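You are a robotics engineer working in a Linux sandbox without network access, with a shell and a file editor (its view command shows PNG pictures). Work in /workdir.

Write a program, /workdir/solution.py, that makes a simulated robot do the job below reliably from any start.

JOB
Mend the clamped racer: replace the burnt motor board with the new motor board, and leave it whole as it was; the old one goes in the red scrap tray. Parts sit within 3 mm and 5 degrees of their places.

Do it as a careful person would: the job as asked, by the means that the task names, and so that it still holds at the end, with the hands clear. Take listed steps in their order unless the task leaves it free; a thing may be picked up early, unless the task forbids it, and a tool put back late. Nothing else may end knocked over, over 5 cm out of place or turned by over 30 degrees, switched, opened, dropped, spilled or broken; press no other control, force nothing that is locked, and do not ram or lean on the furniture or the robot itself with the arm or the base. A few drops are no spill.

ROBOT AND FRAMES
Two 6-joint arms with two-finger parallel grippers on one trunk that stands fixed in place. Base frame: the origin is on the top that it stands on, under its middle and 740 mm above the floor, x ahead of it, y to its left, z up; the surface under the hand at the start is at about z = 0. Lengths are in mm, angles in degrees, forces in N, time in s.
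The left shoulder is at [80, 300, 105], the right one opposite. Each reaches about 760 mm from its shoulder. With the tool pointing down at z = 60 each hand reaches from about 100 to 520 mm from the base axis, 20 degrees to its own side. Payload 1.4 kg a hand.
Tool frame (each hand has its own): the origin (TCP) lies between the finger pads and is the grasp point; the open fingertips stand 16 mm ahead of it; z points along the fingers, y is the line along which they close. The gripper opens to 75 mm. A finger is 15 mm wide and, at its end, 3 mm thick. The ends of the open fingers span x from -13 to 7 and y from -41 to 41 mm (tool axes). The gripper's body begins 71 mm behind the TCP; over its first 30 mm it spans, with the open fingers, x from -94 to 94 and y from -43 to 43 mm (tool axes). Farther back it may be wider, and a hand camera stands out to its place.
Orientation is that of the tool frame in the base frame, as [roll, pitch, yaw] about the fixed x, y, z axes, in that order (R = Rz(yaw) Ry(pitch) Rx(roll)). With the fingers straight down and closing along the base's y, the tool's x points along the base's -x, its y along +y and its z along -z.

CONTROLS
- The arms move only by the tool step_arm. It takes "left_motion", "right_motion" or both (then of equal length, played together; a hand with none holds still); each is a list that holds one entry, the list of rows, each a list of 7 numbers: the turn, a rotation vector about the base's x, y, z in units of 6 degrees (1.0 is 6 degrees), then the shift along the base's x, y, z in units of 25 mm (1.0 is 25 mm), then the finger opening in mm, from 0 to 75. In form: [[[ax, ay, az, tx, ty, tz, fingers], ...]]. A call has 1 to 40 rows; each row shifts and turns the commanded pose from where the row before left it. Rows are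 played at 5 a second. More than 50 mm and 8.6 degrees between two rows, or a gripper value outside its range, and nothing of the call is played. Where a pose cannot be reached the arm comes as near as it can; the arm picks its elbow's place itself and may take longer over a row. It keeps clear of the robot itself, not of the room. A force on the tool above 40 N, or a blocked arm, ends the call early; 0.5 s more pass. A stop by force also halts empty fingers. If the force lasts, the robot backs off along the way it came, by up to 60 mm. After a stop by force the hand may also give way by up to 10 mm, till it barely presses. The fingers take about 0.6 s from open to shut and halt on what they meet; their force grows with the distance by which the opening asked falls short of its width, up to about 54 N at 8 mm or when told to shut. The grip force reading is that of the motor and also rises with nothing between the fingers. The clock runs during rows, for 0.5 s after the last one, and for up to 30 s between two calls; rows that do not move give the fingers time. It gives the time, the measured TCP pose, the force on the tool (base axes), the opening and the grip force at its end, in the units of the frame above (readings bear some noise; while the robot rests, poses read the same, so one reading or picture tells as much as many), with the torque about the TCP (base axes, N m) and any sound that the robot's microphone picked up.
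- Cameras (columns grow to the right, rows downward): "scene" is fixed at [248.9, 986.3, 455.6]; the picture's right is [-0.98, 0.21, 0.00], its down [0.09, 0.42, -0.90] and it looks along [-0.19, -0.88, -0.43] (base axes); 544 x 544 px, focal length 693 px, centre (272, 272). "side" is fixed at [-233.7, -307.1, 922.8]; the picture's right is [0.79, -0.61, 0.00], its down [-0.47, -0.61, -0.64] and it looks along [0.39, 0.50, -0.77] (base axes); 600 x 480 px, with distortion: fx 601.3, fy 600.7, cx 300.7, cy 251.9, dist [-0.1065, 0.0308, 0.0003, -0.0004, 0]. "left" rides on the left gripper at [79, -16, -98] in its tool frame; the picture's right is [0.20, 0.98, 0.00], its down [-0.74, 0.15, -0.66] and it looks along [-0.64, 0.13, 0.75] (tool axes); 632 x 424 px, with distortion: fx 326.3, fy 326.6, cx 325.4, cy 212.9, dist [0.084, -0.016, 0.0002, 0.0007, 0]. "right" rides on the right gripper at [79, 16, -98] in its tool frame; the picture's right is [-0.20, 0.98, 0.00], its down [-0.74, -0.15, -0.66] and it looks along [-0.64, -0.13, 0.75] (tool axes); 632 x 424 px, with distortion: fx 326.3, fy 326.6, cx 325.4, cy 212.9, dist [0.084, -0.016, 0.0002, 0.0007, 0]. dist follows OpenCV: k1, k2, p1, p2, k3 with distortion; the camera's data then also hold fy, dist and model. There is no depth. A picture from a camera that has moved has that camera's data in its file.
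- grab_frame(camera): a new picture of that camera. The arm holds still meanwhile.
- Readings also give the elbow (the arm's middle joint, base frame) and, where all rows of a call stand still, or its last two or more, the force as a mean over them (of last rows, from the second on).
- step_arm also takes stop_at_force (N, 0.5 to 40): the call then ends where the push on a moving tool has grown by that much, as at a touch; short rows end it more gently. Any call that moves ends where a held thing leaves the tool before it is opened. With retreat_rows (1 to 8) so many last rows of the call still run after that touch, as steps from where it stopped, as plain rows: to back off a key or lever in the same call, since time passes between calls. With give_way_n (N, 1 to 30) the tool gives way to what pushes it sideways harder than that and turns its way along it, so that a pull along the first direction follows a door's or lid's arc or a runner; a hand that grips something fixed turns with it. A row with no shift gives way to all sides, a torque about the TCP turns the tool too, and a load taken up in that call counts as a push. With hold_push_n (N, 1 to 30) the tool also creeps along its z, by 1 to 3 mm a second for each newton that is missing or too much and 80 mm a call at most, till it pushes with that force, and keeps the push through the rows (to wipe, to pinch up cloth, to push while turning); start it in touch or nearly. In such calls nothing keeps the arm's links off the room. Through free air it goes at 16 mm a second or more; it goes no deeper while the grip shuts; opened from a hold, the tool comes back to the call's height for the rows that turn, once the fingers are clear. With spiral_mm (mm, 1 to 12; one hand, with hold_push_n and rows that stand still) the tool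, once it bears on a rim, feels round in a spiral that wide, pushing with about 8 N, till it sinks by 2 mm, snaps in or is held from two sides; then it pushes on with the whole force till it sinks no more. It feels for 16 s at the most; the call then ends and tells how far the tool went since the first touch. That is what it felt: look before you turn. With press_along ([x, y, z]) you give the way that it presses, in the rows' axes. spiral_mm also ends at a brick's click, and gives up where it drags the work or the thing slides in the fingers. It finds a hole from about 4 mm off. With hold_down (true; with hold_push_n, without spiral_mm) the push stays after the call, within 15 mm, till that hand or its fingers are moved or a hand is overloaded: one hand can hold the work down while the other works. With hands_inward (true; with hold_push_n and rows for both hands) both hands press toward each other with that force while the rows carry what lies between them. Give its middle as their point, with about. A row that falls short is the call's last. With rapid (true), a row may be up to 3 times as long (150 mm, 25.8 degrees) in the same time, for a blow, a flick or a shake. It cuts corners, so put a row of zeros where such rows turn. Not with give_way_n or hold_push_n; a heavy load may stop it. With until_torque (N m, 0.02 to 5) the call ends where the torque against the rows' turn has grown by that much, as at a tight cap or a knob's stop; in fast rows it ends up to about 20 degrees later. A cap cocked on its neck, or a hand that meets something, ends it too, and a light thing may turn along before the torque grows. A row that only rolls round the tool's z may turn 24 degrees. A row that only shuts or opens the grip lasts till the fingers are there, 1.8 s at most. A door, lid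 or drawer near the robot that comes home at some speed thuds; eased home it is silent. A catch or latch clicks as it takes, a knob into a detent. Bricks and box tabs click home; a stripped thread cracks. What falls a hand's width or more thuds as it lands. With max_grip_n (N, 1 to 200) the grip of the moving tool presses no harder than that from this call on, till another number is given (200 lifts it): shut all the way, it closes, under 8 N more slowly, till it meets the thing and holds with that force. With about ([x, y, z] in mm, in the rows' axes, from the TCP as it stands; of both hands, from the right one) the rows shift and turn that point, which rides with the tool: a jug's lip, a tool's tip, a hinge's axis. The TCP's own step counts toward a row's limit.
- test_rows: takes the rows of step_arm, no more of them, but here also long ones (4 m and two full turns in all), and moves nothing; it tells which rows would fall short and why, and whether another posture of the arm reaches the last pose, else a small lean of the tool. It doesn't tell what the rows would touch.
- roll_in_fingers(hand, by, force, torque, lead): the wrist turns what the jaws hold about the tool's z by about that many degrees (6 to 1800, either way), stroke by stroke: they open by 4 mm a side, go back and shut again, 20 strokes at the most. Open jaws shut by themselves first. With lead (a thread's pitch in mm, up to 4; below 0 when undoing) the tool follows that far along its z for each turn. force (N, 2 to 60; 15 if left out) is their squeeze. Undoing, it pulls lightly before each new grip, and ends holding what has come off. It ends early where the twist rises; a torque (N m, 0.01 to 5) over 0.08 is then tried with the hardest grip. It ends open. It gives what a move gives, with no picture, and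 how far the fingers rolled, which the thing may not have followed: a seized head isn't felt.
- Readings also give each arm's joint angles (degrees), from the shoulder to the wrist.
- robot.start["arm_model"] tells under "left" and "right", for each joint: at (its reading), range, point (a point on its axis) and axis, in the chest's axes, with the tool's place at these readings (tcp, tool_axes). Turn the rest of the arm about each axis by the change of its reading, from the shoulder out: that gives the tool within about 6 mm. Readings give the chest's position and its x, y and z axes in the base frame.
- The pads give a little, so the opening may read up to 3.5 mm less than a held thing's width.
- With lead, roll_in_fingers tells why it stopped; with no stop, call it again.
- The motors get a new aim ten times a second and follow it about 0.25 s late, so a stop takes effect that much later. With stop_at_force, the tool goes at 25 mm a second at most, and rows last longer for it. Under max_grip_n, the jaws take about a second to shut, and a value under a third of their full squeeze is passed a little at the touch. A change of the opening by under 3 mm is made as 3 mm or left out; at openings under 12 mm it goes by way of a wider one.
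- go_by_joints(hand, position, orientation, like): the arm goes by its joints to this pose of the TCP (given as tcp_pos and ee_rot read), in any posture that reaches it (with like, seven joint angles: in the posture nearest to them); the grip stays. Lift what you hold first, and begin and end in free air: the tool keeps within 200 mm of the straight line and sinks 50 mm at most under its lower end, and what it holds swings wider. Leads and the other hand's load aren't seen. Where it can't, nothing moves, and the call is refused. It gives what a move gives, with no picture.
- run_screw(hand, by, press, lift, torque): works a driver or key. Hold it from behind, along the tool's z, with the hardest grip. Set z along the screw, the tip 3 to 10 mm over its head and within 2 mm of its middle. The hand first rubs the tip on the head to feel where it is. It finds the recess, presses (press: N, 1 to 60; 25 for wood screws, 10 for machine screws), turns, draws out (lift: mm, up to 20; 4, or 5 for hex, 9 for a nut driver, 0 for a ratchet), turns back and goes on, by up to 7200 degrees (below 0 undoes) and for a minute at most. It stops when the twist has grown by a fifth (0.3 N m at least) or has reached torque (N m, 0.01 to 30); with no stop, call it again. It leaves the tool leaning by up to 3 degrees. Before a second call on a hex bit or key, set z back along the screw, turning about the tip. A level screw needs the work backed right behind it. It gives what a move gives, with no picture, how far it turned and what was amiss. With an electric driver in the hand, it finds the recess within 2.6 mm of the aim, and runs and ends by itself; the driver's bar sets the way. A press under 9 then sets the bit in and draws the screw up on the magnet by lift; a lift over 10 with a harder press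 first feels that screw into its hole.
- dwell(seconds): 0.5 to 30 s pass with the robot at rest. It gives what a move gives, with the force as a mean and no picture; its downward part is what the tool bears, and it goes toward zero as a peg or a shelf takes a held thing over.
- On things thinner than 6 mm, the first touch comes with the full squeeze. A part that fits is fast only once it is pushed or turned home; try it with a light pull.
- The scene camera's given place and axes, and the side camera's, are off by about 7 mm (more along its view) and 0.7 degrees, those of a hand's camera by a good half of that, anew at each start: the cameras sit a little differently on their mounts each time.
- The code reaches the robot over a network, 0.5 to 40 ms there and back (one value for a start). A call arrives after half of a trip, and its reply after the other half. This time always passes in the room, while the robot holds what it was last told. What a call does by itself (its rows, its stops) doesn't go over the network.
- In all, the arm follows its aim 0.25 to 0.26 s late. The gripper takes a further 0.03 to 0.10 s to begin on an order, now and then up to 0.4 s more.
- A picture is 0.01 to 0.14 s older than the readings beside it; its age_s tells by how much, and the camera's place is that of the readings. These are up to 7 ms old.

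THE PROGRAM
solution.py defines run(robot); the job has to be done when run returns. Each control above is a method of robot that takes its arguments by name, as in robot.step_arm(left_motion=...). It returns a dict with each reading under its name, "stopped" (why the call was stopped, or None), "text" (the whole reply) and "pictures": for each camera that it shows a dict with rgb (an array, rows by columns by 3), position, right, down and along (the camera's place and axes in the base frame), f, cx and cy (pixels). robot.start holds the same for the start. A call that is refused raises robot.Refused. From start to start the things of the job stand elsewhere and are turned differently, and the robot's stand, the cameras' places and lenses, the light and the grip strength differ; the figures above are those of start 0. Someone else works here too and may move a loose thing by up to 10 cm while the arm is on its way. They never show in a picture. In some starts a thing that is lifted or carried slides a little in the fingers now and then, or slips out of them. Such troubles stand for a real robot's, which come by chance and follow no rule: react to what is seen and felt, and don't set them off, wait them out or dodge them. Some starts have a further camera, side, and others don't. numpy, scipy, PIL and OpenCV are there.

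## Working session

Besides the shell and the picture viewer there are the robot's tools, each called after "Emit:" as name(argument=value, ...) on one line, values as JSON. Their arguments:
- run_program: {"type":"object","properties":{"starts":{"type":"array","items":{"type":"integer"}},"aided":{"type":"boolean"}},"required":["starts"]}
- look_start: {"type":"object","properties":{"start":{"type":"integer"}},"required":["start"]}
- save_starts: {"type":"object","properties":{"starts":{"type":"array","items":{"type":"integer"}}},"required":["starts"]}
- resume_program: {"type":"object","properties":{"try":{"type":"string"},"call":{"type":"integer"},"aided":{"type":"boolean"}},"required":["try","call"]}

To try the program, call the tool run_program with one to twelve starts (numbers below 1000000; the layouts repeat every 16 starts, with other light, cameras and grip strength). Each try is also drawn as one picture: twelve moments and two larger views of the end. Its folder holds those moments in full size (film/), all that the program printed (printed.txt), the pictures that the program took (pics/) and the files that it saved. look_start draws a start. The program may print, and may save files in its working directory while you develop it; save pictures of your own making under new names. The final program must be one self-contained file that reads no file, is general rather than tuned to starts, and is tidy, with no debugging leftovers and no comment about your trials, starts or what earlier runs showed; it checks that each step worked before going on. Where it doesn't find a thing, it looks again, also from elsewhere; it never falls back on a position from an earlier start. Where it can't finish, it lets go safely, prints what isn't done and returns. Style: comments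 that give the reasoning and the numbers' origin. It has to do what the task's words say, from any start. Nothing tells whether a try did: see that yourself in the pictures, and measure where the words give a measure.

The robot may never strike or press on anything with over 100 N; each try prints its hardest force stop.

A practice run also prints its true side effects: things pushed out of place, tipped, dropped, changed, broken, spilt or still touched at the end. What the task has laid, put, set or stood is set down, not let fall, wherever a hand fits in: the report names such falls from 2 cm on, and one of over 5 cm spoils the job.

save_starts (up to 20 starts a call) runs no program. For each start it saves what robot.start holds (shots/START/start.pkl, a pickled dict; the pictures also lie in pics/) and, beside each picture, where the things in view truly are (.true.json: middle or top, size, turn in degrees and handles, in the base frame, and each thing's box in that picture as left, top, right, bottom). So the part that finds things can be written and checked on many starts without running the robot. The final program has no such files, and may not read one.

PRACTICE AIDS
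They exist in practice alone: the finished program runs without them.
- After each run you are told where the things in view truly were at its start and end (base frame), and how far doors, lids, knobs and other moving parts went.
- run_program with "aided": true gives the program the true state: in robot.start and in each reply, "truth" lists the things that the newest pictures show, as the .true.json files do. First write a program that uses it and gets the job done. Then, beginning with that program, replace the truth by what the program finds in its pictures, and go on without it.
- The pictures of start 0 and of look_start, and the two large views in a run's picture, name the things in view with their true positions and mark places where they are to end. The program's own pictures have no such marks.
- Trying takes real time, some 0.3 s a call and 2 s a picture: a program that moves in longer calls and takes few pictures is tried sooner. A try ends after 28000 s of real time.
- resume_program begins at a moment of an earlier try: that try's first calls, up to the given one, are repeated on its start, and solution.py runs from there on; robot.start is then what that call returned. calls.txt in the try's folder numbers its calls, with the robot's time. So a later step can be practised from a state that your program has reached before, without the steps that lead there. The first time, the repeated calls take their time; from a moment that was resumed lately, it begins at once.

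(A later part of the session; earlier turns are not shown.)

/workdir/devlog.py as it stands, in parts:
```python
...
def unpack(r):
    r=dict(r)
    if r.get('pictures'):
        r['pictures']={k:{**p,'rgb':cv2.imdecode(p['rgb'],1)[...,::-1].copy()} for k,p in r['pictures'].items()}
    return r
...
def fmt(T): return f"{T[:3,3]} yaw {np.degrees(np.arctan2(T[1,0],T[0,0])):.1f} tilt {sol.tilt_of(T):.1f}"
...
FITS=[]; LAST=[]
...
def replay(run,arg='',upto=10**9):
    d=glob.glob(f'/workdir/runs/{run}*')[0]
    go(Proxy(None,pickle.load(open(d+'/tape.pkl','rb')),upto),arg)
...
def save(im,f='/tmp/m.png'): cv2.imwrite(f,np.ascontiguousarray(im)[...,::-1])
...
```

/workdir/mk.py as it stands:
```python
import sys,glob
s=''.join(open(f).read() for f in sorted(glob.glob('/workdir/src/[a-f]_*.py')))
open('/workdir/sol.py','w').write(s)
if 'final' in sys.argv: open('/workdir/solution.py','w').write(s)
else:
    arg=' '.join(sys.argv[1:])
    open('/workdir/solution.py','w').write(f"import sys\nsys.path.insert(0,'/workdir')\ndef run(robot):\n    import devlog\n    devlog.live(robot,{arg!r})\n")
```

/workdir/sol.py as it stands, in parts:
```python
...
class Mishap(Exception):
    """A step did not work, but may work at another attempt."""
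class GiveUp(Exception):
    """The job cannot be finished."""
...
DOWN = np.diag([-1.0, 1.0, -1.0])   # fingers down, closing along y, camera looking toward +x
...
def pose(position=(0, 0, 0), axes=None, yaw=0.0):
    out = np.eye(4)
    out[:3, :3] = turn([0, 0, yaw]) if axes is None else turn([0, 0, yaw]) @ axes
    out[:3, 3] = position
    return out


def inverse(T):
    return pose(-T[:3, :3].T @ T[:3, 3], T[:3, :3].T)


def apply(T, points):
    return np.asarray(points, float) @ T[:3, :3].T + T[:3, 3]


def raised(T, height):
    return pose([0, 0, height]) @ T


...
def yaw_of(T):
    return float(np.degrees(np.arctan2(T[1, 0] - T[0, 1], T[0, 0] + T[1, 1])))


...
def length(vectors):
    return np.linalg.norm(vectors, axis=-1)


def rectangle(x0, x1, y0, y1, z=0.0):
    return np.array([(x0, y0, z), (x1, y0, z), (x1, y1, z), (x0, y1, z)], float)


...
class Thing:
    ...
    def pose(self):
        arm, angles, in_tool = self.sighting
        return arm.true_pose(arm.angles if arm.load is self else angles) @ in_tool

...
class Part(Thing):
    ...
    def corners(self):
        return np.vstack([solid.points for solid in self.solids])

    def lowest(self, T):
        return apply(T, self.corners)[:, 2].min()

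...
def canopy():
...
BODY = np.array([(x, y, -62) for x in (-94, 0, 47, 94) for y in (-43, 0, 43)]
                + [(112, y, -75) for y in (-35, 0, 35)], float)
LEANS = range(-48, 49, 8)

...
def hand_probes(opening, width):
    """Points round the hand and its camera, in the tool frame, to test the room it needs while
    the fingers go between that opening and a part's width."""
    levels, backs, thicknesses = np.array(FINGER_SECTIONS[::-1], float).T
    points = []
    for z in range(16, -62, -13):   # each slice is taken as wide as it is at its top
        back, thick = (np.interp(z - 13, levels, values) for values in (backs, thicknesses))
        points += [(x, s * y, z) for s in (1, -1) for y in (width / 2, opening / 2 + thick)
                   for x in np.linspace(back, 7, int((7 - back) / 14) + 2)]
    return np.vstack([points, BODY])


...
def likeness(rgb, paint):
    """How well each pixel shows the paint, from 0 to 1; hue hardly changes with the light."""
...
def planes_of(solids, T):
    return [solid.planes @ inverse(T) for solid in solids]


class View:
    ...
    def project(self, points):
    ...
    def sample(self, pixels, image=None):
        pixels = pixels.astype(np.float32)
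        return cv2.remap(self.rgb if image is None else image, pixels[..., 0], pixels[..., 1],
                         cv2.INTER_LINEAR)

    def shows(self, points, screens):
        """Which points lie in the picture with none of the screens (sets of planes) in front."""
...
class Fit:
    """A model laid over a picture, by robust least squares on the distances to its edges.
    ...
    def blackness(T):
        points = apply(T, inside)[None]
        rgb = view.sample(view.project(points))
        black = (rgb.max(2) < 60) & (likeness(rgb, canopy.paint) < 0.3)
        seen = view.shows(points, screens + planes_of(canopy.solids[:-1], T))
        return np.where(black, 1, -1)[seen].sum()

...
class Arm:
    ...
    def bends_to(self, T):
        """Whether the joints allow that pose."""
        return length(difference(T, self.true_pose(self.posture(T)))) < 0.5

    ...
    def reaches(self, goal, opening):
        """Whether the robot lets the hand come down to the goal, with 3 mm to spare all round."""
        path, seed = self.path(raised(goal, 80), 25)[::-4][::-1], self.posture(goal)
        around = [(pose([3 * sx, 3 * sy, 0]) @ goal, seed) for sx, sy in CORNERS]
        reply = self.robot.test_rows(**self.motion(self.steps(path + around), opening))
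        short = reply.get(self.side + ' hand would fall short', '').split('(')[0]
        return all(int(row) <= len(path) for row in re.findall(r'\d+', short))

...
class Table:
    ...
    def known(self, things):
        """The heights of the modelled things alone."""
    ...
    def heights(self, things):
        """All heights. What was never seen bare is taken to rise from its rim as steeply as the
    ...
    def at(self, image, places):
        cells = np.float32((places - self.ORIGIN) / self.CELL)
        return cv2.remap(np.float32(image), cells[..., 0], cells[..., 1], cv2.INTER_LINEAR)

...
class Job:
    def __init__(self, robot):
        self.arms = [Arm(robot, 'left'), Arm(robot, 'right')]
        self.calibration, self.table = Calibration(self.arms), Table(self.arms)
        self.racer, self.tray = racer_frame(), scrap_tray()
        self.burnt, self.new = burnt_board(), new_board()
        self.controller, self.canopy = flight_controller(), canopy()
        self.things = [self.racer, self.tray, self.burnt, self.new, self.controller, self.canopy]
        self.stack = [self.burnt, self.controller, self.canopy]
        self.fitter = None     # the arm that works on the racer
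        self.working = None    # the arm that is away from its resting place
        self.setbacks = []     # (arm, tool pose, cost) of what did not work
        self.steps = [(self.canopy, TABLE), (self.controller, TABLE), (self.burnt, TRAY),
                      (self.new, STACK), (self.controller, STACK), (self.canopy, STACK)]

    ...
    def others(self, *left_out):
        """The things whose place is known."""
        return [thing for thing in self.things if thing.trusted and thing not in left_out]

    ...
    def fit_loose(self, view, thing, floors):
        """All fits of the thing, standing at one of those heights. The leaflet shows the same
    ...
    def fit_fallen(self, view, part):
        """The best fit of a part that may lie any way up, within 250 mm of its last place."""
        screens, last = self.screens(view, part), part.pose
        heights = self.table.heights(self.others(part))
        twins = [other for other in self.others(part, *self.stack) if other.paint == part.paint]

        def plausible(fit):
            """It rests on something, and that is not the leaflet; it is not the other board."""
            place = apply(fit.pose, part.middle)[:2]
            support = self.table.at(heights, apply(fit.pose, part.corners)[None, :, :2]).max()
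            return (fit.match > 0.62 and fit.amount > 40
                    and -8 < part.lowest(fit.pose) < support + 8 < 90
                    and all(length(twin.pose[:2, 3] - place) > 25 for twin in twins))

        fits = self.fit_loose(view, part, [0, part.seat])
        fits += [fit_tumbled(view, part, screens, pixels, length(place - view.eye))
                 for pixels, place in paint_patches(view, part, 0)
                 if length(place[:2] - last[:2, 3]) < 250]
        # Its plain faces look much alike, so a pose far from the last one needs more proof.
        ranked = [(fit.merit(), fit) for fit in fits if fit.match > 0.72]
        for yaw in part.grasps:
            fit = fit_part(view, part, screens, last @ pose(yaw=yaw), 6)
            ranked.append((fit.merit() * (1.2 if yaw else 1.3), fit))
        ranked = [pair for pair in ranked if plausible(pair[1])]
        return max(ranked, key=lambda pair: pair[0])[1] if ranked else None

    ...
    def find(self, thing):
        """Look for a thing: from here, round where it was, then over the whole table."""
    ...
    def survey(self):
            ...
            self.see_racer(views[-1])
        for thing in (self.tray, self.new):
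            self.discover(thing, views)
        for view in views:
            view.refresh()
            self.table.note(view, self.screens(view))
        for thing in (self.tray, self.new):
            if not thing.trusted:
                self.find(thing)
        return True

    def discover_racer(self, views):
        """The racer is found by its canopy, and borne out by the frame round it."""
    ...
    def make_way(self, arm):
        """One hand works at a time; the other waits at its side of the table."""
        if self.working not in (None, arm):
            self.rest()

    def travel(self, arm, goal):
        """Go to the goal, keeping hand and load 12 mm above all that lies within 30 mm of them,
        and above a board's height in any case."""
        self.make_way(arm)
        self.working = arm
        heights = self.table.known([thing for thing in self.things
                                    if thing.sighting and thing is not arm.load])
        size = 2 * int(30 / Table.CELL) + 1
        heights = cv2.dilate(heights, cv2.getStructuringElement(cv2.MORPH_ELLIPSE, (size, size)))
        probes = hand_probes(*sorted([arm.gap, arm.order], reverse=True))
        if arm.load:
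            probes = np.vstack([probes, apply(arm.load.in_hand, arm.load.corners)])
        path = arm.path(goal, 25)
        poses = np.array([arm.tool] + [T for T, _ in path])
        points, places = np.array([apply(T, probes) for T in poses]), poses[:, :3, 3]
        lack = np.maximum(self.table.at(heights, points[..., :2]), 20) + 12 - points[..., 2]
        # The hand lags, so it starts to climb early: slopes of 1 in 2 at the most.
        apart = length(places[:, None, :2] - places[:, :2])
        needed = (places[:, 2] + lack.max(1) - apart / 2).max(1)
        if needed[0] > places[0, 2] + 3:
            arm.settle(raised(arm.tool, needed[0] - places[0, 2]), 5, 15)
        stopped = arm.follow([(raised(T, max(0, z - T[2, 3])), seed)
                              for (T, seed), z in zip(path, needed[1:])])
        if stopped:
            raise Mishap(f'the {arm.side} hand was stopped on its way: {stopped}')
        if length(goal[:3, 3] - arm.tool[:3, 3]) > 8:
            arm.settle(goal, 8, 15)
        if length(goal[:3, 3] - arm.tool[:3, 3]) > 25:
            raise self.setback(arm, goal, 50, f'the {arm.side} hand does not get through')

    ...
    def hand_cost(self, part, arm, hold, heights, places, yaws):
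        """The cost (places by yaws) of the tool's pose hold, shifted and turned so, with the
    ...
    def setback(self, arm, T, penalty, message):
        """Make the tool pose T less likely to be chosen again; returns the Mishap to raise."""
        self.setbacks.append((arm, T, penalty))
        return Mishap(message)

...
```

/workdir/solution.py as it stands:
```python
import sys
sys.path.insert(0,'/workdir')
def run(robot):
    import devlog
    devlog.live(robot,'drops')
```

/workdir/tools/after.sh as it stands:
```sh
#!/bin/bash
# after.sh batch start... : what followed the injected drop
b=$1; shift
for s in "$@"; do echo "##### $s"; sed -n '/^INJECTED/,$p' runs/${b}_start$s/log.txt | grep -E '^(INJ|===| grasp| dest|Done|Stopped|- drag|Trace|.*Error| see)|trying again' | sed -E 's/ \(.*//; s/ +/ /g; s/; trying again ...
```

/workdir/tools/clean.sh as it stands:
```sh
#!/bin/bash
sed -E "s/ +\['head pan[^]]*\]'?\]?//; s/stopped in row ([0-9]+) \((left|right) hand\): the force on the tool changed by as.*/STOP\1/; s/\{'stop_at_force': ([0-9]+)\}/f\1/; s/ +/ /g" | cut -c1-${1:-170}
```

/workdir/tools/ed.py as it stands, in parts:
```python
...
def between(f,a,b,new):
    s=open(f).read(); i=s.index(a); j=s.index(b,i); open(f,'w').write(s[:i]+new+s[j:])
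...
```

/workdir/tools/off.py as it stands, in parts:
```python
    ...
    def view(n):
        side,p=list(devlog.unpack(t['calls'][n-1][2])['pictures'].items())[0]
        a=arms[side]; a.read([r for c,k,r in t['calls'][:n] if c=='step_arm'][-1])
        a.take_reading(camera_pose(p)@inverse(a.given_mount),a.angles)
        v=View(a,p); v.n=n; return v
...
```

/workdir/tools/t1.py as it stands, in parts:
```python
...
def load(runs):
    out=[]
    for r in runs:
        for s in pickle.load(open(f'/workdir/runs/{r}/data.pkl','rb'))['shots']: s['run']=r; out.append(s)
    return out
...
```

View /workdir/runs/034_start103/film.png

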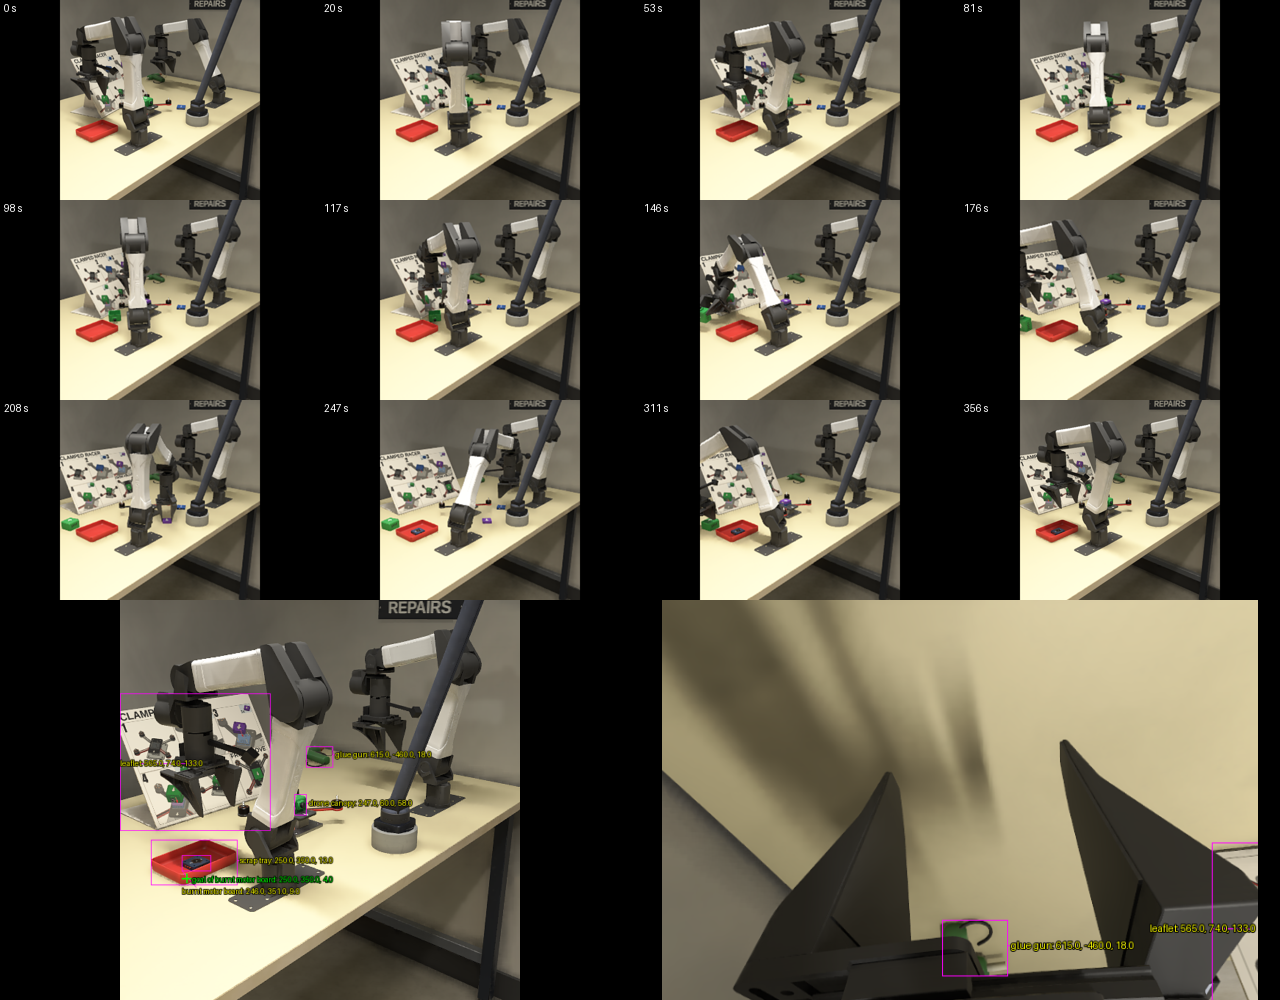

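```bash
cd /workdir; for f in runs/*/log.txt; do grep -q INJECTED $f || grep -H 'left the fingers' $f; done | cut -c1-110; python - <<'EOF'
import pickle,numpy as np,sol,devlog
t=pickle.load(open('runs/034_start101/tape.pkl','rb'))
class R: start=devlog.unpack(t['start'])
a=sol.Arm(R,'left'); print(sol.apply(sol.inverse(a.end),a.points).round())
EOF
grep -A3 'let_go' runs/034_start101/log.txt | tail -4 | cut -c1-150; grep 'see#' runs/034_start101/log.txt | tail -26 | head -5 | cut -c1-400
```

```text
runs/023_start18/log.txt:the new motor board left the fingers; trying again
runs/025_start40/log.txt:the burnt motor board left the fingers; trying again
runs/033_start134/log.txt:the new motor board left the fingers; trying again
[[ 247.    4.   54.]
 [ 227.    4.   13.]
 [ 208.    2. -251.]
 [ -44.   -1. -240.]
 [ -84.   -0. -166.]
 [ -44.    0. -131.]]
- let_go
  #156 t303.0 l n3 d[0. 0. 0.]  p[249.6 502.6  33.9] F[ 0.5 -1.2  0.2] gap 72.1/0.0  
  #157 t304.9 l n7 d[-0.5 -0.5 72.1]  p[248.5 501.6 101.4] F[-0.8  0.4 -1.9] gap 72.1/0.1  
- find canopy
 see#158 canopy NO (0.65/108 0.64/108 0.61/90 0.64/108 0.79/108 0.55/74 0.74/102 0.77/90 0.52/68 0.79/107 0.63/106 1.00/136 0.62/94 1.00/136 0.58/90 1.00/136 0.67/111 1.00/120 1.00/136 1.00/120)
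 see#160 canopy NO (0.15/21 0.91/93 0.61/62 0.60/62 0.91/93 0.71/74 0.60/62 0.73/95 0.91/94 0.70/81 0.91/94 0.69/79 0.90/80 0.73/95 0.89/80 0.91/94 0.90/80)
 see#162 canopy NO (0.09/13 0.58/54 0.63/65 0.91/95 0.90/81 0.60/62 0.55/57 0.74/100 0.92/97 0.74/99 0.91/83 0.70/82 0.90/83 0.70/83 0.92/97 0.91/96 0.90/83)
 see#164 canopy NO (0.78/95 0.67/81 0.70/95 0.70/96 0.99/91 0.99/92 0.37/36 0.56/59 0.43/40 0.99/92 0.79/96 1.00/92 0.67/81 0.88/94 0.70/95 0.88/94 0.71/96 0.86/80 1.00/92 0.88/94)
 see#166 canopy NO (0.21/13 0.78/46 0.64/41 0.65/41 0.60/38 0.58/37 0.52/30 0.66/46 0.95/58 0.64/50 0.95/52 0.66/50 0.95/61 0.58/41 0.95/61 0.95/61 0.95/58)
```

```bash
cd /workdir; python - <<'EOF' | tail -8
import devlog,sol,io,contextlib,sys,numpy as np
from sol import *
devlog.KEEP[0]=True; out=sys.stdout
def hook(job,r,view,thing):
    fits=[f for f in devlog.FITS if f.view is view and f.solids is thing.solids]; devlog.FITS.clear()
    if view.n<158: return
    f=max(fits,key=Fit.merit); h=job.table.heights(job.others(thing))
    print(view.n,devlog.fmt(f.pose),thing.lowest(f.pose),job.table.at(h,apply(f.pose,thing.corners)[None,:,:2]).max(),file=out)
    if view.n==158:
        import cv2; devlog.save(np.dstack([np.clip(h*2,0,255).T[::-1,::-1]]*3).astype(np.uint8).repeat(2,0).repeat(2,1))
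devlog.HOOK['see']=hook
with contextlib.redirect_stdout(io.StringIO()): devlog.replay('034_start101','',164)
EOF
```

```text
158 [235.6 510.6  36.7] yaw 15.4 tilt 179.0 0.16377296541033814 152.90625
160 [234.6 509.   35.3] yaw -74.6 tilt 178.6 -1.4171655699076027 131.03125
162 [235.1 510.2  35.4] yaw -74.8 tilt 179.4 -0.8525646054600813 145.25
164 [235.4 508.8  35.1] yaw -75.0 tilt 178.6 -1.6239790363681692 132.125
```

View /tmp/m.png

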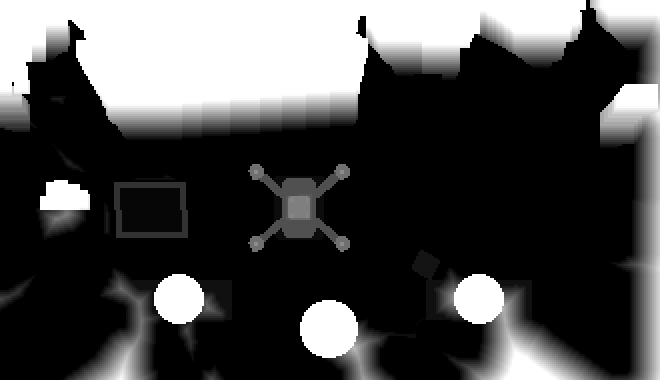

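```bash
cd /workdir; python - <<'EOF'
from tools.ed import *
sub(F,"""        heights = self.table.heights(self.others(part))
        twins =""","""        heights = self.table.known(self.others(part))
        twins =""")
between(F,'''            """It rests on something, and that''',"        fits = self.fit_loose(view, part, [0, part.seat])",'''            """It rests on something, and is neither the leaflet's print nor the other board."""
            place = apply(fit.pose, part.middle)[:2]
            support = self.table.at(heights, apply(fit.pose, part.corners)[None, :, :2]).max()
            return (fit.match > 0.62 and fit.amount > 40
                    and -8 < part.lowest(fit.pose) < support + 8
                    and self.table.at(self.scenery, place[None, None]).item() < 80
                    and all(length(twin.pose[:2, 3] - place) > 25 for twin in twins))

''')
sub(F,"""        self.setbacks = []     #""","""        self.scenery = None    # the heights at the start, when only the leaflet tops 80 mm
        self.setbacks = []     #""")
sub(F,"""                self.find(thing)
        return True
""","""                self.find(thing)
        self.scenery = self.table.heights(self.others())
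        return True
""")
sub(F,"""            raise Mishap(f'the {arm.side} hand was stopped on its way: {stopped}')
""","""            raise self.setback(arm, goal, 50, f'the {arm.side} hand was stopped: {stopped}')
""")
sub(B,"""LEANS = range""","""# The wrist's joints lie up to 250 mm behind the TCP and 85 mm beside it; they are 40 mm thick.
WRIST = np.vstack([rectangle(-125, 45, -45, 45, z) for z in (-160, -270)])
LEANS = range""")
sub(B,"return np.vstack([points, BODY])","return np.vstack([points, BODY, WRIST])")
EOF
python mk.py; grep -n "WRIST" sol.py; for s in 134 130; do (python devlog.py 033_start$s -q | grep -E 'DIFFER|DIVERG|Done|Stopped|Trace|^calls' | head -3 | cut -c1-80) & done; wait
```

```text
397:WRIST = np.vstack([rectangle(-125, 45, -45, 45, z) for z in (-160, -270)])
424:    return np.vstack([points, BODY, WRIST])
ROWS DIFFER at 85
TAPE DIVERGES at 86 test_rows test_rows ['left_motion'] ['right_motion']
calls 85 pics 24 MB 236 cpu 29.5 offsets [-0.   0.4  0.  -0.3  0.8  1.4] [ 0.   
Done: the new motor board is in the racer, the burnt one in the tray.
calls 180 pics 46 MB 228 cpu 54.6 offsets [-0.   0.4  0.5  2.8 -0.2 -1.1] [ 0.  
```

```bash
cd /workdir; python - <<'EOF'
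from tools.ed import *
between(B,"# The wrist's joints lie","LEANS = range","""# By the arm's model the wrist runs back to 240 mm along x = -44; it is no wider than the body.
WRIST = np.vstack([rectangle(-87, -1, -43, 43, z) for z in (-160, -280)])
""")
EOF
python mk.py; for s in 134 143; do (python devlog.py 033_start$s -q | grep -E 'DIFFER|DIVERG|Done|Stopped|Trace|^calls' | head -3 | cut -c1-80) & done; wait; python devlog.py 034_start103 -q | sed -n '/left the fingers/,$p' | grep -E '^( see| grasp| dest|TAPE|- drag)|trying' | cut -c1-80 | head -14;  grep -E 'test|no hand' runs/034_start147/log.txt | cut -c1-150 | head -12
```

```text
ROWS DIFFER at 104
TAPE DIVERGES at 105 test_rows step_arm ['left_motion'] ['left_motion']
calls 104 pics 25 MB 236 cpu 32.2 offsets [-0.   0.8 -0.3 -0.2  0.8  1.4] [ 0.  
ROWS DIFFER at 114
ROWS DIFFER at 115
ROWS DIFFER at 116
the canopy left the fingers; trying again
 see#45 canopy [318.8 215.4  34.5] yaw -128.5 tilt 177.1 (0.15/15 0.89/80 0.57/6
 grasp left 0 lean 8 world lean -11 wrist 70 rest 180
 see#48 canopy [321.  217.2  34.6] yaw 141.0 tilt 176.9 (0.36/58 0.31/45 0.40/58
the canopy lies otherwise than planned for; trying again
 grasp left 0 lean 24 world lean -24 wrist -21 rest 180
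 see#52 canopy [321.7 215.9  35. ] yaw 140.8 tilt 179.1 (0.54/75 0.56/75 0.55/75
 see#55 canopy [321.8 214.1  35.6] yaw -39.1 tilt 178.6 (0.61/81 0.37/47 0.28/40
the canopy lies otherwise than planned for; trying again
 grasp left 180 lean 32 world lean -31 wrist -21 rest 94
 see#59 canopy [321.8 215.8  36.1] yaw -39.1 tilt 179.2 (0.55/70 0.57/70 0.55/70
 see#62 canopy [322.1 214.6  36.3] yaw -39.3 tilt 179.2 (0.49/72 0.49/73 0.33/46
 dest on the table [204.2 218.   29.1] yaw -89.3 tilt 94.0
the left hand was stopped: stopped in row 16 (left hand): the arm was blocked (f
  #52 test left hand would fall short: row 8, 9, 10, 11 (row 8: the arm would meet the robot's body; short by 24.0 mm and 2.0 degre
no hand gets at the canopy; trying again
  #55 test left hand would fall short: row 3, 4, 5, 6 (row 3: the arm would meet the robot's body; short by 30.0 mm and 3.0 degrees
no hand gets at the canopy; trying again
  #58 test left hand would fall short: row 8, 9, 10, 11 (row 8: the arm would meet the robot's body; short by 20.0 mm and 2.0 degre
no hand gets at the canopy; trying again
  #61 test left hand would fall short: row 3, 4, 5, 6 (row 3: the arm would meet the robot's body; short by 29.0 mm and 3.0 degrees
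no hand gets at the canopy; trying again
  #72 test left hand would fall short: row 8, 9, 10, 11 (row 8: the arm would meet the robot's body; short by 8.0 mm and 0.0 degree
no hand gets at the canopy; trying again
  #75 test left hand would fall short: row 3 (row 3: the arm would meet the robot's body; short by 4.0 mm and 0.0 degrees; another 
no hand gets at the canopy; trying again
```

```bash
cd /workdir; python - <<'EOF'
from tools.ed import *
between(F,"        starts = middle[:2] + 0.2","        arm.order = 0.0\n        self.travel(arm, raised(top, 40))",'''        # Drawn from ahead of its middle it runs straight; borne on within 8 mm of an edge, it tips.
        starts = (middle[:2] + 0.2 * (shifts - np.outer(shifts @ normal, normal))
                  - normal * max(part.height / 2 - 8, 0))
        room = sum(self.table.room(heights, corners, share * shifts, [0]) for share in (0.4, 1))
        hold = pose([0, 0, corners[:, 2].max() + 16], DOWN)
        costs = np.array([sum(self.hand_cost(None, arm, hold, heights, places, yaws)
                              for places in (starts, starts + shifts)) for arm in self.arms])
        costs += 0.4 * (shifts @ normal)[:, None] - room / 4
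        part.trusted, part.fallen = False, True
        for best in np.argsort(costs, axis=None)[:60:4]:   # neighbours mostly fail alike
            index, row, column = np.unravel_index(best, costs.shape)
            arm, top = self.arms[index], pose([*starts[row], 0], yaw=yaws[column]) @ hold
            self.make_way(arm)
            if arm.bends_to(top) and arm.reaches(top, 0):
                break
        else:
            raise GiveUp(f'no hand gets at the {part.name}')
''')
import json
json.dump({"101":[6,"S",25],"147":[6,"S",45],"160":[6,"S",30],"161":[6,"S",55],"162":[6,"S",40],"165":[6,"S",20],"167":[6,"S",50],"170":[6,"S",80],"175":[6,"S",25],"163":[1,"H",60]},open('drops.json','w'))
EOF
python mk.py drops; awk 'length>100{print FILENAME":"FNR": "$0}' src/*.py | cut -c1-150
```

```text
(no output)
```

Emit:
run_program(starts=[101,147,160,161,162,165,167,170,175,163])

```text
start 101: the program ran to its end; ended at 465 s after 289 calls; force stops 0; side effects: none; picture: runs/035_start101/film.png
truly, at the start (base frame, mm): new motor board middle [126.0, -192.0, 5.0], turned -30.0 degrees; drone canopy middle [247.0, 60.0, 58.0], turned -90.0 degrees; red scrap tray top [250.0, 350.0, 4.0], turned -90.0 degrees; scrap tray middle [250.0, 350.0, 13.0], turned -90.0 degrees; leaflet middle [505.0, 179.0, 133.0], turned -86.0 degrees; glue gun middle [615.0, -460.0, 18.0], turned -86.0 degrees; duct tape middle [615.0, 580.0, 24.0], turned -94.0 degrees
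truly, at the end (base frame, mm): new motor board middle [255.0, 60.0, 49.0], turned -90.0 degrees; drone canopy middle [247.0, 60.0, 58.0], turned -90.0 degrees; burnt motor board middle [247.0, 351.0, 9.0], turned -90.0 degrees; red scrap tray top [250.0, 350.0, 4.0], turned -90.0 degrees; scrap tray middle [250.0, 350.0, 13.0], turned -90.0 degrees; leaflet middle [505.0, 179.0, 133.0], turned -86.0 degrees; glue gun middle [615.0, -460.0, 18.0], turned -86.0 degrees
; trying again
the canopy lies otherwise than planned for; trying again
the canopy lies otherwise than planned for; trying again
the hand does not get over the canopy; trying again
Done: the new motor board is in the racer, the burnt one in the tray.

start 147: the program ran to its end; ended at 430 s after 270 calls; force stops 0; side effects: none; picture: runs/035_start147/film.png
truly, at the start (base frame, mm): new motor board middle [244.0, -164.0, 5.0], turned 82.0 degrees; drone canopy middle [197.0, 60.0, 58.0], turned -90.0 degrees; red scrap tray top [200.0, 350.0, 4.0], turned -90.0 degrees; leaflet middle [499.0, 157.0, 133.0], turned -109.0 degrees; scrap tray middle [200.0, 350.0, 13.0], turned -90.0 degrees; glue gun middle [565.0, -460.0, 18.0], turned -86.0 degrees; duct tape middle [565.0, 580.0, 24.0], turned -94.0 degrees
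truly, at the end (base frame, mm): new motor board middle [205.0, 60.0, 49.0], turned -90.0 degrees; drone canopy middle [197.0, 60.0, 58.0], turned -90.0 degrees; burnt motor board middle [199.0, 360.0, 9.0], turned -105.0 degrees; red scrap tray top [200.0, 350.0, 4.0], turned -90.0 degrees; scrap tray middle [200.0, 350.0, 13.0], turned -90.0 degrees; leaflet middle [499.0, 157.0, 133.0], turned -109.0 degrees; glue gun middle [565.0, -460.0, 18.0], turned -86.0 degrees; duct tape middle [565.0, 580.0, 24.0], turned -94.0 degrees
the canopy left the fingers; trying again
Done: the new motor board is in the racer, the burnt one in the tray.

start 160: the program ran to its end; ended at 464 s after 280 calls; force stops 0; side effects: none; picture: runs/035_start160/film.png
truly, at the start (base frame, mm): new motor board middle [151.0, 14.0, 5.0], turned -95.0 degrees; drone canopy middle [197.0, 160.0, 58.0], turned -90.0 degrees; red scrap tray top [200.0, 450.0, 4.0], turned -90.0 degrees; leaflet middle [404.0, 237.0, 133.0], turned -92.0 degrees; glue gun middle [565.0, -360.0, 18.0], turned -86.0 degrees; scrap tray middle [200.0, 450.0, 13.0], turned -90.0 degrees
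truly, at the end (base frame, mm): new motor board middle [206.0, 160.0, 49.0], turned -90.0 degrees; drone canopy middle [197.0, 160.0, 58.0], turned -89.0 degrees; burnt motor board middle [195.0, 450.0, 9.0], turned -90.0 degrees; red scrap tray top [200.0, 450.0, 4.0], turned -90.0 degrees; scrap tray middle [200.0, 450.0, 13.0], turned -90.0 degrees; leaflet middle [404.0, 237.0, 133.0], turned -92.0 degrees; glue gun middle [565.0, -360.0, 18.0], turned -86.0 degrees
the canopy left the fingers; trying again
the fingers met something beside the canopy; trying again
the new motor board lies otherwise than planned for; trying again
Done: the new motor board is in the racer, the burnt one in the tray.

start 161: the program ran to its end; ended at 415 s after 243 calls; force stops 0; side effects: none; picture: runs/035_start161/film.png
truly, at the start (base frame, mm): new motor board middle [197.0, -140.0, 5.0], turned 102.0 degrees; drone canopy middle [197.0, 60.0, 58.0], turned -90.0 degrees; red scrap tray top [200.0, 350.0, 4.0], turned -90.0 degrees; scrap tray middle [200.0, 350.0, 13.0], turned -90.0 degrees; glue gun middle [565.0, -460.0, 18.0], turned -86.0 degrees; leaflet middle [495.0, 112.0, 133.0], turned -81.0 degrees; duct tape middle [565.0, 580.0, 24.0], turned -94.0 degrees
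truly, at the end (base frame, mm): new motor board middle [204.0, 60.0, 49.0], turned -90.0 degrees; drone canopy middle [197.0, 60.0, 58.0], turned -90.0 degrees; burnt motor board middle [198.0, 374.0, 9.0], turned 1.0 degrees; red scrap tray top [200.0, 350.0, 4.0], turned -90.0 degrees; scrap tray middle [200.0, 350.0, 13.0], turned -90.0 degrees; leaflet middle [495.0, 112.0, 133.0], turned -81.0 degrees; glue gun middle [565.0, -460.0, 18.0], turned -86.0 degrees; duct tape middle [565.0, 580.0, 24.0], turned -94.0 degrees
the canopy left the fingers; trying again
the fingers shut to 45.2 mm, which is not the burnt motor board; trying again
Done: the new motor board is in the racer, the burnt one in the tray.

start 162: the program ran to its end; ended at 433 s after 261 calls; force stops 0; side effects: none; picture: runs/035_start162/film.png
truly, at the start (base frame, mm): new motor board middle [101.0, -67.0, 5.0], turned -115.0 degrees; drone canopy middle [197.0, 160.0, 58.0], turned -90.0 degrees; red scrap tray top [200.0, 450.0, 4.0], turned -90.0 degrees; leaflet middle [541.0, 255.0, 133.0], turned -99.0 degrees; glue gun middle [565.0, -360.0, 18.0], turned -86.0 degrees; scrap tray middle [200.0, 450.0, 13.0], turned -90.0 degrees; duct tape middle [565.0, 680.0, 24.0], turned -94.0 degrees
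truly, at the end (base frame, mm): new motor board middle [205.0, 160.0, 49.0], turned -90.0 degrees; drone canopy middle [197.0, 160.0, 58.0], turned -90.0 degrees; burnt motor board middle [197.0, 454.0, 9.0], turned -90.0 degrees; red scrap tray top [200.0, 451.0, 4.0], turned -90.0 degrees; scrap tray middle [200.0, 451.0, 13.0], turned -90.0 degrees; leaflet middle [541.0, 255.0, 133.0], turned -99.0 degrees; glue gun middle [565.0, -360.0, 18.0], turned -86.0 degrees
ing again
the canopy lies otherwise than planned for; trying again
the canopy lies otherwise than planned for; trying again
the canopy lies otherwise than planned for; trying again
Done: the new motor board is in the racer, the burnt one in the tray.

start 165: the program ran to its end; ended at 371 s after 212 calls; force stops 0; side effects: none; picture: runs/035_start165/film.png
truly, at the start (base frame, mm): new motor board middle [126.0, -192.0, 5.0], turned -30.0 degrees; drone canopy middle [247.0, 60.0, 58.0], turned -90.0 degrees; red scrap tray top [250.0, 350.0, 4.0], turned -90.0 degrees; scrap tray middle [250.0, 350.0, 13.0], turned -90.0 degrees; leaflet middle [505.0, 179.0, 133.0], turned -86.0 degrees; glue gun middle [615.0, -460.0, 18.0], turned -86.0 degrees; duct tape middle [615.0, 580.0, 24.0], turned -94.0 degrees
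truly, at the end (base frame, mm): new motor board middle [126.0, -192.0, 5.0], turned -30.0 degrees; flight controller middle [255.0, 60.0, 59.0], turned -91.0 degrees; drone canopy middle [166.0, 488.0, 18.0], turned 105.0 degrees; burnt motor board middle [255.0, 60.0, 49.0], turned -91.0 degrees; red scrap tray top [250.0, 350.0, 4.0], turned -90.0 degrees; scrap tray middle [250.0, 350.0, 13.0], turned -90.0 degrees; leaflet middle [505.0, 179.0, 133.0], turned -86.0 degrees; glue gun middle [615.0, -460.0, 18.0], turned -86.0 degrees
erwise than planned for; trying again
the canopy lies otherwise than planned for; trying again
Stopped: the canopy could not be brought on the table.
Not done: canopy on the table; flight controller on the table; burnt motor board in the tray; new mo

start 167: the program ran to its end; ended at 256 s after 162 calls; force stops 0; side effects: none; picture: runs/035_start167/film.png
truly, at the start (base frame, mm): new motor board middle [161.0, -100.0, 5.0], turned 120.0 degrees; drone canopy middle [247.0, 60.0, 58.0], turned -90.0 degrees; red scrap tray top [250.0, 350.0, 4.0], turned -90.0 degrees; scrap tray middle [250.0, 350.0, 13.0], turned -90.0 degrees; glue gun middle [615.0, -460.0, 18.0], turned -86.0 degrees; leaflet middle [499.0, 65.0, 133.0], turned -76.0 degrees; duct tape middle [615.0, 580.0, 24.0], turned -94.0 degrees
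truly, at the end (base frame, mm): new motor board middle [255.0, 60.0, 49.0], turned -90.0 degrees; drone canopy middle [247.0, 60.0, 58.0], turned -90.0 degrees; burnt motor board middle [244.0, 350.0, 9.0], turned -90.0 degrees; red scrap tray top [250.0, 350.0, 4.0], turned -90.0 degrees; scrap tray middle [250.0, 350.0, 13.0], turned -90.0 degrees; leaflet middle [499.0, 65.0, 133.0], turned -76.0 degrees; glue gun middle [615.0, -460.0, 18.0], turned -86.0 degrees
the canopy left the fingers; trying again
Done: the new motor board is in the racer, the burnt one in the tray.

start 170: the program ran to its end; ended at 296 s after 179 calls; force stops 0; side effects: none; picture: runs/035_start170/film.png
truly, at the start (base frame, mm): new motor board middle [140.0, -126.0, 5.0], turned -166.0 degrees; drone canopy middle [247.0, 160.0, 58.0], turned -90.0 degrees; red scrap tray top [250.0, 450.0, 4.0], turned -90.0 degrees; leaflet middle [519.0, 266.0, 133.0], turned -107.0 degrees; scrap tray middle [250.0, 450.0, 13.0], turned -90.0 degrees; glue gun middle [615.0, -360.0, 18.0], turned -86.0 degrees
truly, at the end (base frame, mm): new motor board middle [255.0, 160.0, 49.0], turned -90.0 degrees; drone canopy middle [247.0, 160.0, 58.0], turned -90.0 degrees; burnt motor board middle [247.0, 451.0, 9.0], turned -90.0 degrees; red scrap tray top [250.0, 450.0, 4.0], turned -90.0 degrees; scrap tray middle [250.0, 450.0, 13.0], turned -90.0 degrees; leaflet middle [519.0, 266.0, 133.0], turned -107.0 degrees; glue gun middle [615.0, -360.0, 18.0], turned -86.0 degrees
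the canopy left the fingers; trying again
Done: the new motor board is in the racer, the burnt one in the tray.

start 175: the program ran to its end; ended at 492 s after 306 calls; force stops 0; side effects: none; picture: runs/035_start175/film.png
truly, at the start (base frame, mm): new motor board middle [133.0, -158.0, 5.0], turned 69.0 degrees; drone canopy middle [247.0, -140.0, 58.0], turned -90.0 degrees; red scrap tray top [250.0, 150.0, 4.0], turned -90.0 degrees; leaflet middle [504.0, -156.0, 133.0], turned -86.0 degrees; scrap tray middle [250.0, 150.0, 13.0], turned -90.0 degrees; duct tape middle [615.0, 380.0, 24.0], turned -94.0 degrees; glue gun middle [615.0, -660.0, 18.0], turned -86.0 degrees
truly, at the end (base frame, mm): new motor board middle [255.0, -140.0, 49.0], turned -90.0 degrees; flight controller middle [255.0, -140.0, 59.0], turned -90.0 degrees; drone canopy middle [247.0, -140.0, 58.0], turned -90.0 degrees; red scrap tray top [250.0, 150.0, 4.0], turned -90.0 degrees; scrap tray middle [250.0, 150.0, 13.0], turned -90.0 degrees; leaflet middle [504.0, -156.0, 133.0], turned -86.0 degrees; duct tape middle [615.0, 380.0, 24.0], turned -94.0 degrees
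 lies otherwise than planned for; trying again
the burnt motor board lies otherwise than planned for; trying again
the new motor board lies otherwise than planned for; trying again
Done: the new motor board is in the racer, the burnt one in the tray.

start 163: the program ran to its end; ended at 317 s after 199 calls; force stops 0; side effects: none; picture: runs/035_start163/film.png
truly, at the start (base frame, mm): new motor board middle [244.0, -164.0, 5.0], turned 82.0 degrees; drone canopy middle [197.0, 60.0, 58.0], turned -90.0 degrees; red scrap tray top [200.0, 350.0, 4.0], turned -90.0 degrees; leaflet middle [499.0, 157.0, 133.0], turned -109.0 degrees; scrap tray middle [200.0, 350.0, 13.0], turned -90.0 degrees; glue gun middle [565.0, -460.0, 18.0], turned -86.0 degrees; duct tape middle [565.0, 580.0, 24.0], turned -94.0 degrees
truly, at the end (base frame, mm): new motor board middle [205.0, 60.0, 49.0], turned -90.0 degrees; drone canopy middle [197.0, 60.0, 58.0], turned -90.0 degrees; burnt motor board middle [200.0, 363.0, 9.0], turned -105.0 degrees; red scrap tray top [200.0, 350.0, 4.0], turned -90.0 degrees; scrap tray middle [200.0, 350.0, 13.0], turned -90.0 degrees; leaflet middle [499.0, 157.0, 133.0], turned -109.0 degrees; glue gun middle [565.0, -460.0, 18.0], turned -86.0 degrees; duct tape middle [565.0, 580.0, 24.0], turned -94.0 degrees
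the canopy left the fingers; trying again
Done: the new motor board is in the racer, the burnt one in the tray.
```

```bash
cd /workdir; N=45 tools/after.sh 035 165 | cut -c1-1800; grep -B9 'fingers shut to 45' runs/035_start161/log.txt | tools/clean.sh 130; grep -B4 'lies otherwise' runs/035_start175/log.txt | grep -E 'see|lies' | tail -6 | cut -c1-100; grep -l 'fingers shut to' runs/02[5-9]_*/log.txt runs/033*/log.txt
```

```text
##### 165
INJECTED . [6, 'S', 20] height 79|the . left the fingers!| NO x6| see#61 . [243 210 35. ] yaw -35 tilt 179| grasp left 0 lean 0 wl 1 wrist -9 rest 180| see#64 . [243 211 34] yaw -35 tilt 179| see#67 . [243. 210 34] yaw 144 tilt 178|the . lies otherwise than planned for!| grasp left 0 lean 0 wl 1 wrist -9 rest 180| see#71 . [242 210 35] yaw -35 tilt 179|the . lies otherwise than planned for!| grasp left 0 lean 0 wl 0 wrist -9 rest 180| see#75 . [243 211 34] yaw -35 tilt 179| see#78 . [242 210 35. ] yaw -35 tilt 178| dest on the table [268. 220. 36.] yaw -59 tilt 180| see#89 . [270 218. 34] yaw 120 tilt 178| grasp left 0 lean 0 wl 2 wrist -39 rest 180| see#92 . [270 218 35. ] yaw 119 tilt 179| see#95 . [270 218. 34] yaw 120 tilt 178| dest on the table [156. 492. 36.] yaw -164 tilt 180| see#106 . [157 493 36] yaw -164 tilt 178| grasp left 0 lean -40 wl 41 wrist -47 rest 90| see#109 . [156 492 37] yaw 15 tilt 178|the . lies otherwise than planned for!| grasp left 180 lean 32 wl -31 wrist -49 rest 94| see#113 . [158 494 37] yaw -164 tilt 179|the . lies otherwise than planned for!| grasp left 0 lean -40 wl 40 wrist -47 rest 90| see#117 . [156. 492 37] yaw 15 tilt 178|the . lies otherwise than planned for!| grasp left 0 lean 0 wl 1 wrist -48 rest 180| see#121 . [157 494 36] yaw 15 tilt 178| see#123 . [158. 493 36] yaw -164 tilt 178|the .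 lies otherwise than planned for!| grasp left 0 lean -40 wl 41 wrist -47 rest 90| see#127 . [155 492 37] yaw 15 tilt 178|the . lies otherwise than planned for!| grasp left 180 lean 32 wl -31 wrist -49 rest 94| see#131 . [158 494 37] yaw -164 tilt 178|the . lies otherwise than planned for!| grasp left 0 lean -40 wl 41 wrist -47 rest 90| see#135 . [155 492 37] yaw 15 tilt 178|the . lies otherwise than planned for!| grasp left 0 lean 0 wl 1 wrist 
- pick burnt motor board
 #96 t194.3 l n7 d[ 5.6 -149.2 52.3] p[199.2 48.7 130.3] F[-1.5 2.2 -0.3] gap 60.8/0.0 
 racer#97 [196.5 57.6 0. ] yaw -0.7 tilt 0.4 (0.89/361)
 #98 t197.2 l n5 d[ -0.4 1.1 -49.8] f20 p[199.9 49.4 83.4] F[ 0.4 -0.6 0.5] gap 60.8/0.0 
 #99 t197.9 l n1 d[-1.1 0.4 -2.9] f20 p[198.2 49.6 79.5] F[-0.2 0.4 1.2] gap 60.8/0.1 
 racer#100 [196. 57.4 -0.2] yaw -0.9 tilt 0.6 (0.87/466)
 #101 t199.6 l n4 d[ 0. 0.1 -14.3] f8 p[197.8 48.3 63.3] F[ 1. -1.1 0.5] gap 60.8/0.1 
 lower -> -2.0
 #102 t200.9 l n3 d[0. 0. 0.] p[197.4 49.4 62.7] F[ 0.7 -1.1 1.7] gap 45.2/58.4 
the fingers shut to 45.2 mm, which is not the burnt motor board; trying again
the canopy lies otherwise than planned for; trying again
 see#172 burnt motor board [246.6   5.1   1.1] yaw 13.5 tilt 1.2 (0.92/101)
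 see#175 burnt motor board [251.1   5.    0. ] yaw 14.7 tilt 0.8 (0.91/122)
the burnt motor board lies otherwise than planned for; trying again
 see#230 new motor board [125.3  45.    0. ] yaw 105.1 tilt 0.3 (0.92/169)
the new motor board lies otherwise than planned for; trying again
runs/033_start143/log.txt
```

```bash
cd /workdir; python - <<'EOF' | tail -12
import devlog,sol,io,contextlib,sys,numpy as np,cv2
from sol import *
out=sys.stdout; ims=[]
orig=sol.find_lens
def fl(view,canopy,T,screens):
    lens = canopy.solids[-1].points; inside=(lens+lens.mean(0))/2; o=[]
    im=cv2.resize(view.rgb.clip(0,255).astype(np.uint8),None,fx=1.5,fy=1.5)
    for yaw in range(0,360,90):
        U=T@pose(yaw=yaw); points=apply(U,inside)[None]; px=view.project(points); rgb=view.sample(px)
        black=(rgb.max(2)<60)&(likeness(rgb,canopy.paint)<0.3); seen=view.shows(points,screens+planes_of(canopy.solids[:-1],U))
        o.append((round(yaw_of(U@canopy.flip)),int((black&seen).sum()),int(seen.sum())))
        for u,b in zip(px[seen],black[seen]): cv2.circle(im,tuple((u*1.5).astype(int).tolist()),1,(0,255,255) if b else (255,0,255),-1)
    if view.n in (61,64,67,106,109,113,121,123):
        print(view.n,o,file=out)
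        u=(view.project(apply(T,canopy.middle))*1.5).astype(int).clip(160,[788,476]); ims.append(im[u[1]-160:u[1]+160,u[0]-160:u[0]+160].copy())
    return orig(view,canopy,T,screens)
sol.find_lens=fl
with contextlib.redirect_stdout(io.StringIO()): devlog.replay('035_start165','',123)
devlog.save(np.vstack([np.hstack(ims[:4]),np.hstack(ims[4:])]))
EOF
```

```text
61 [(-35, 16, 24), (-125, 0, 24), (145, 0, 0), (55, 0, 5)]
64 [(-35, 13, 24), (-125, 0, 17), (145, 0, 5), (55, 0, 24)]
67 [(-35, 11, 24), (-125, 0, 12), (145, 0, 1), (55, 0, 24)]
106 [(16, 6, 24), (-74, 0, 17), (-164, 0, 5), (106, 0, 24)]
109 [(-165, 0, 21), (105, 0, 24), (15, 8, 24), (-75, 0, 17)]
113 [(15, 0, 4), (-75, 0, 12), (-165, 0, 0), (105, 0, 24)]
121 [(16, 10, 24), (-74, 0, 17), (-164, 0, 7), (106, 0, 24)]
123 [(16, 6, 24), (-74, 0, 12), (-164, 0, 1), (106, 0, 23)]
```

View /tmp/m.png

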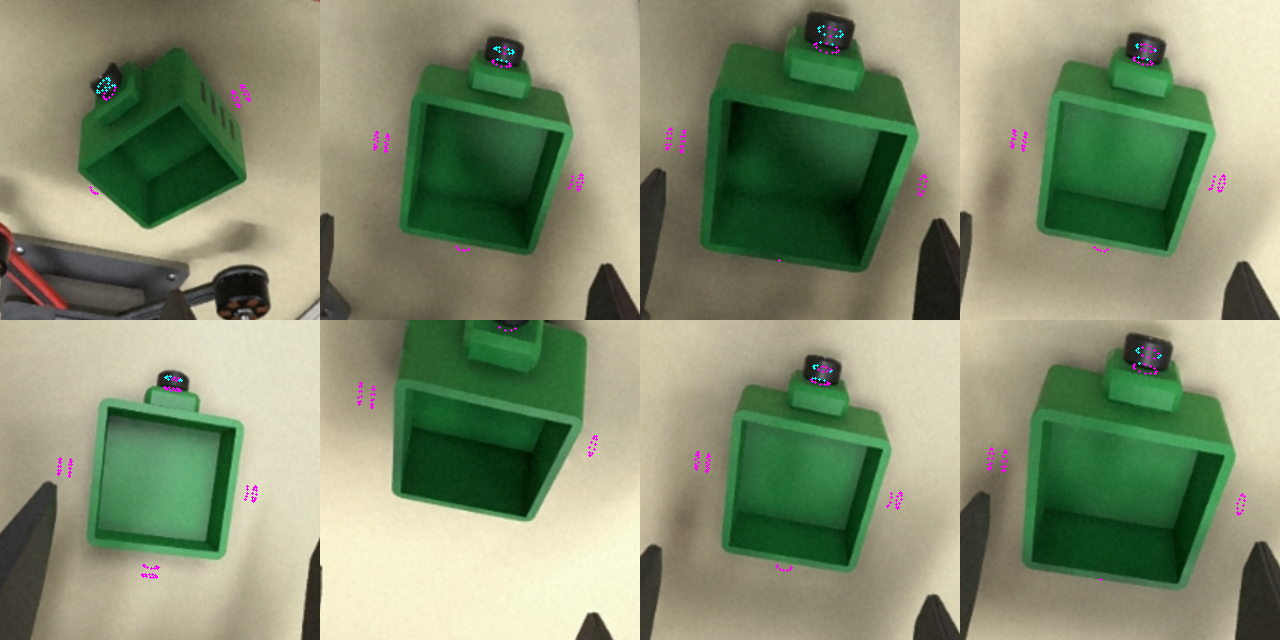

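```bash
cd /workdir; python - <<'EOF'
from tools.ed import *
between(C,"    def blackness(T):","\n\ndef looks_scorched",'''    def evidence(yaw):
        """A highlight may leave only a quarter of the lens black. In doubt, T stays as it is."""
        turned = T @ pose(yaw=yaw)
        points = apply(turned, inside)[None]
        rgb = view.sample(view.project(points))
        black = (rgb.max(2) < 60) & (likeness(rgb, canopy.paint) < 0.3)
        seen = view.shows(points, screens + planes_of(canopy.solids[:-1], turned))
        return np.where(black, 1, -0.1)[seen].sum() + (0 if yaw else 0.6)

    return T @ pose(yaw=max(range(0, 360, 90), key=evidence))
''')
import json
json.dump({"165":[6,"S",20],"176":[6,"S",70],"177":[5,"S",45],"178":[5,"S",25],"179":[4,"S",30],"180":[3,"H",40],"181":[3,"S",90],"182":[2,"S",70],"191":[5,"S",55],"184":[2,"H",45]},open('drops.json','w'))
EOF
python mk.py drops; awk 'length>100{print FILENAME":"FNR": "$0}' src/*.py | cut -c1-150; rm -rf runs/*/pics
```

```text
(no output)
```

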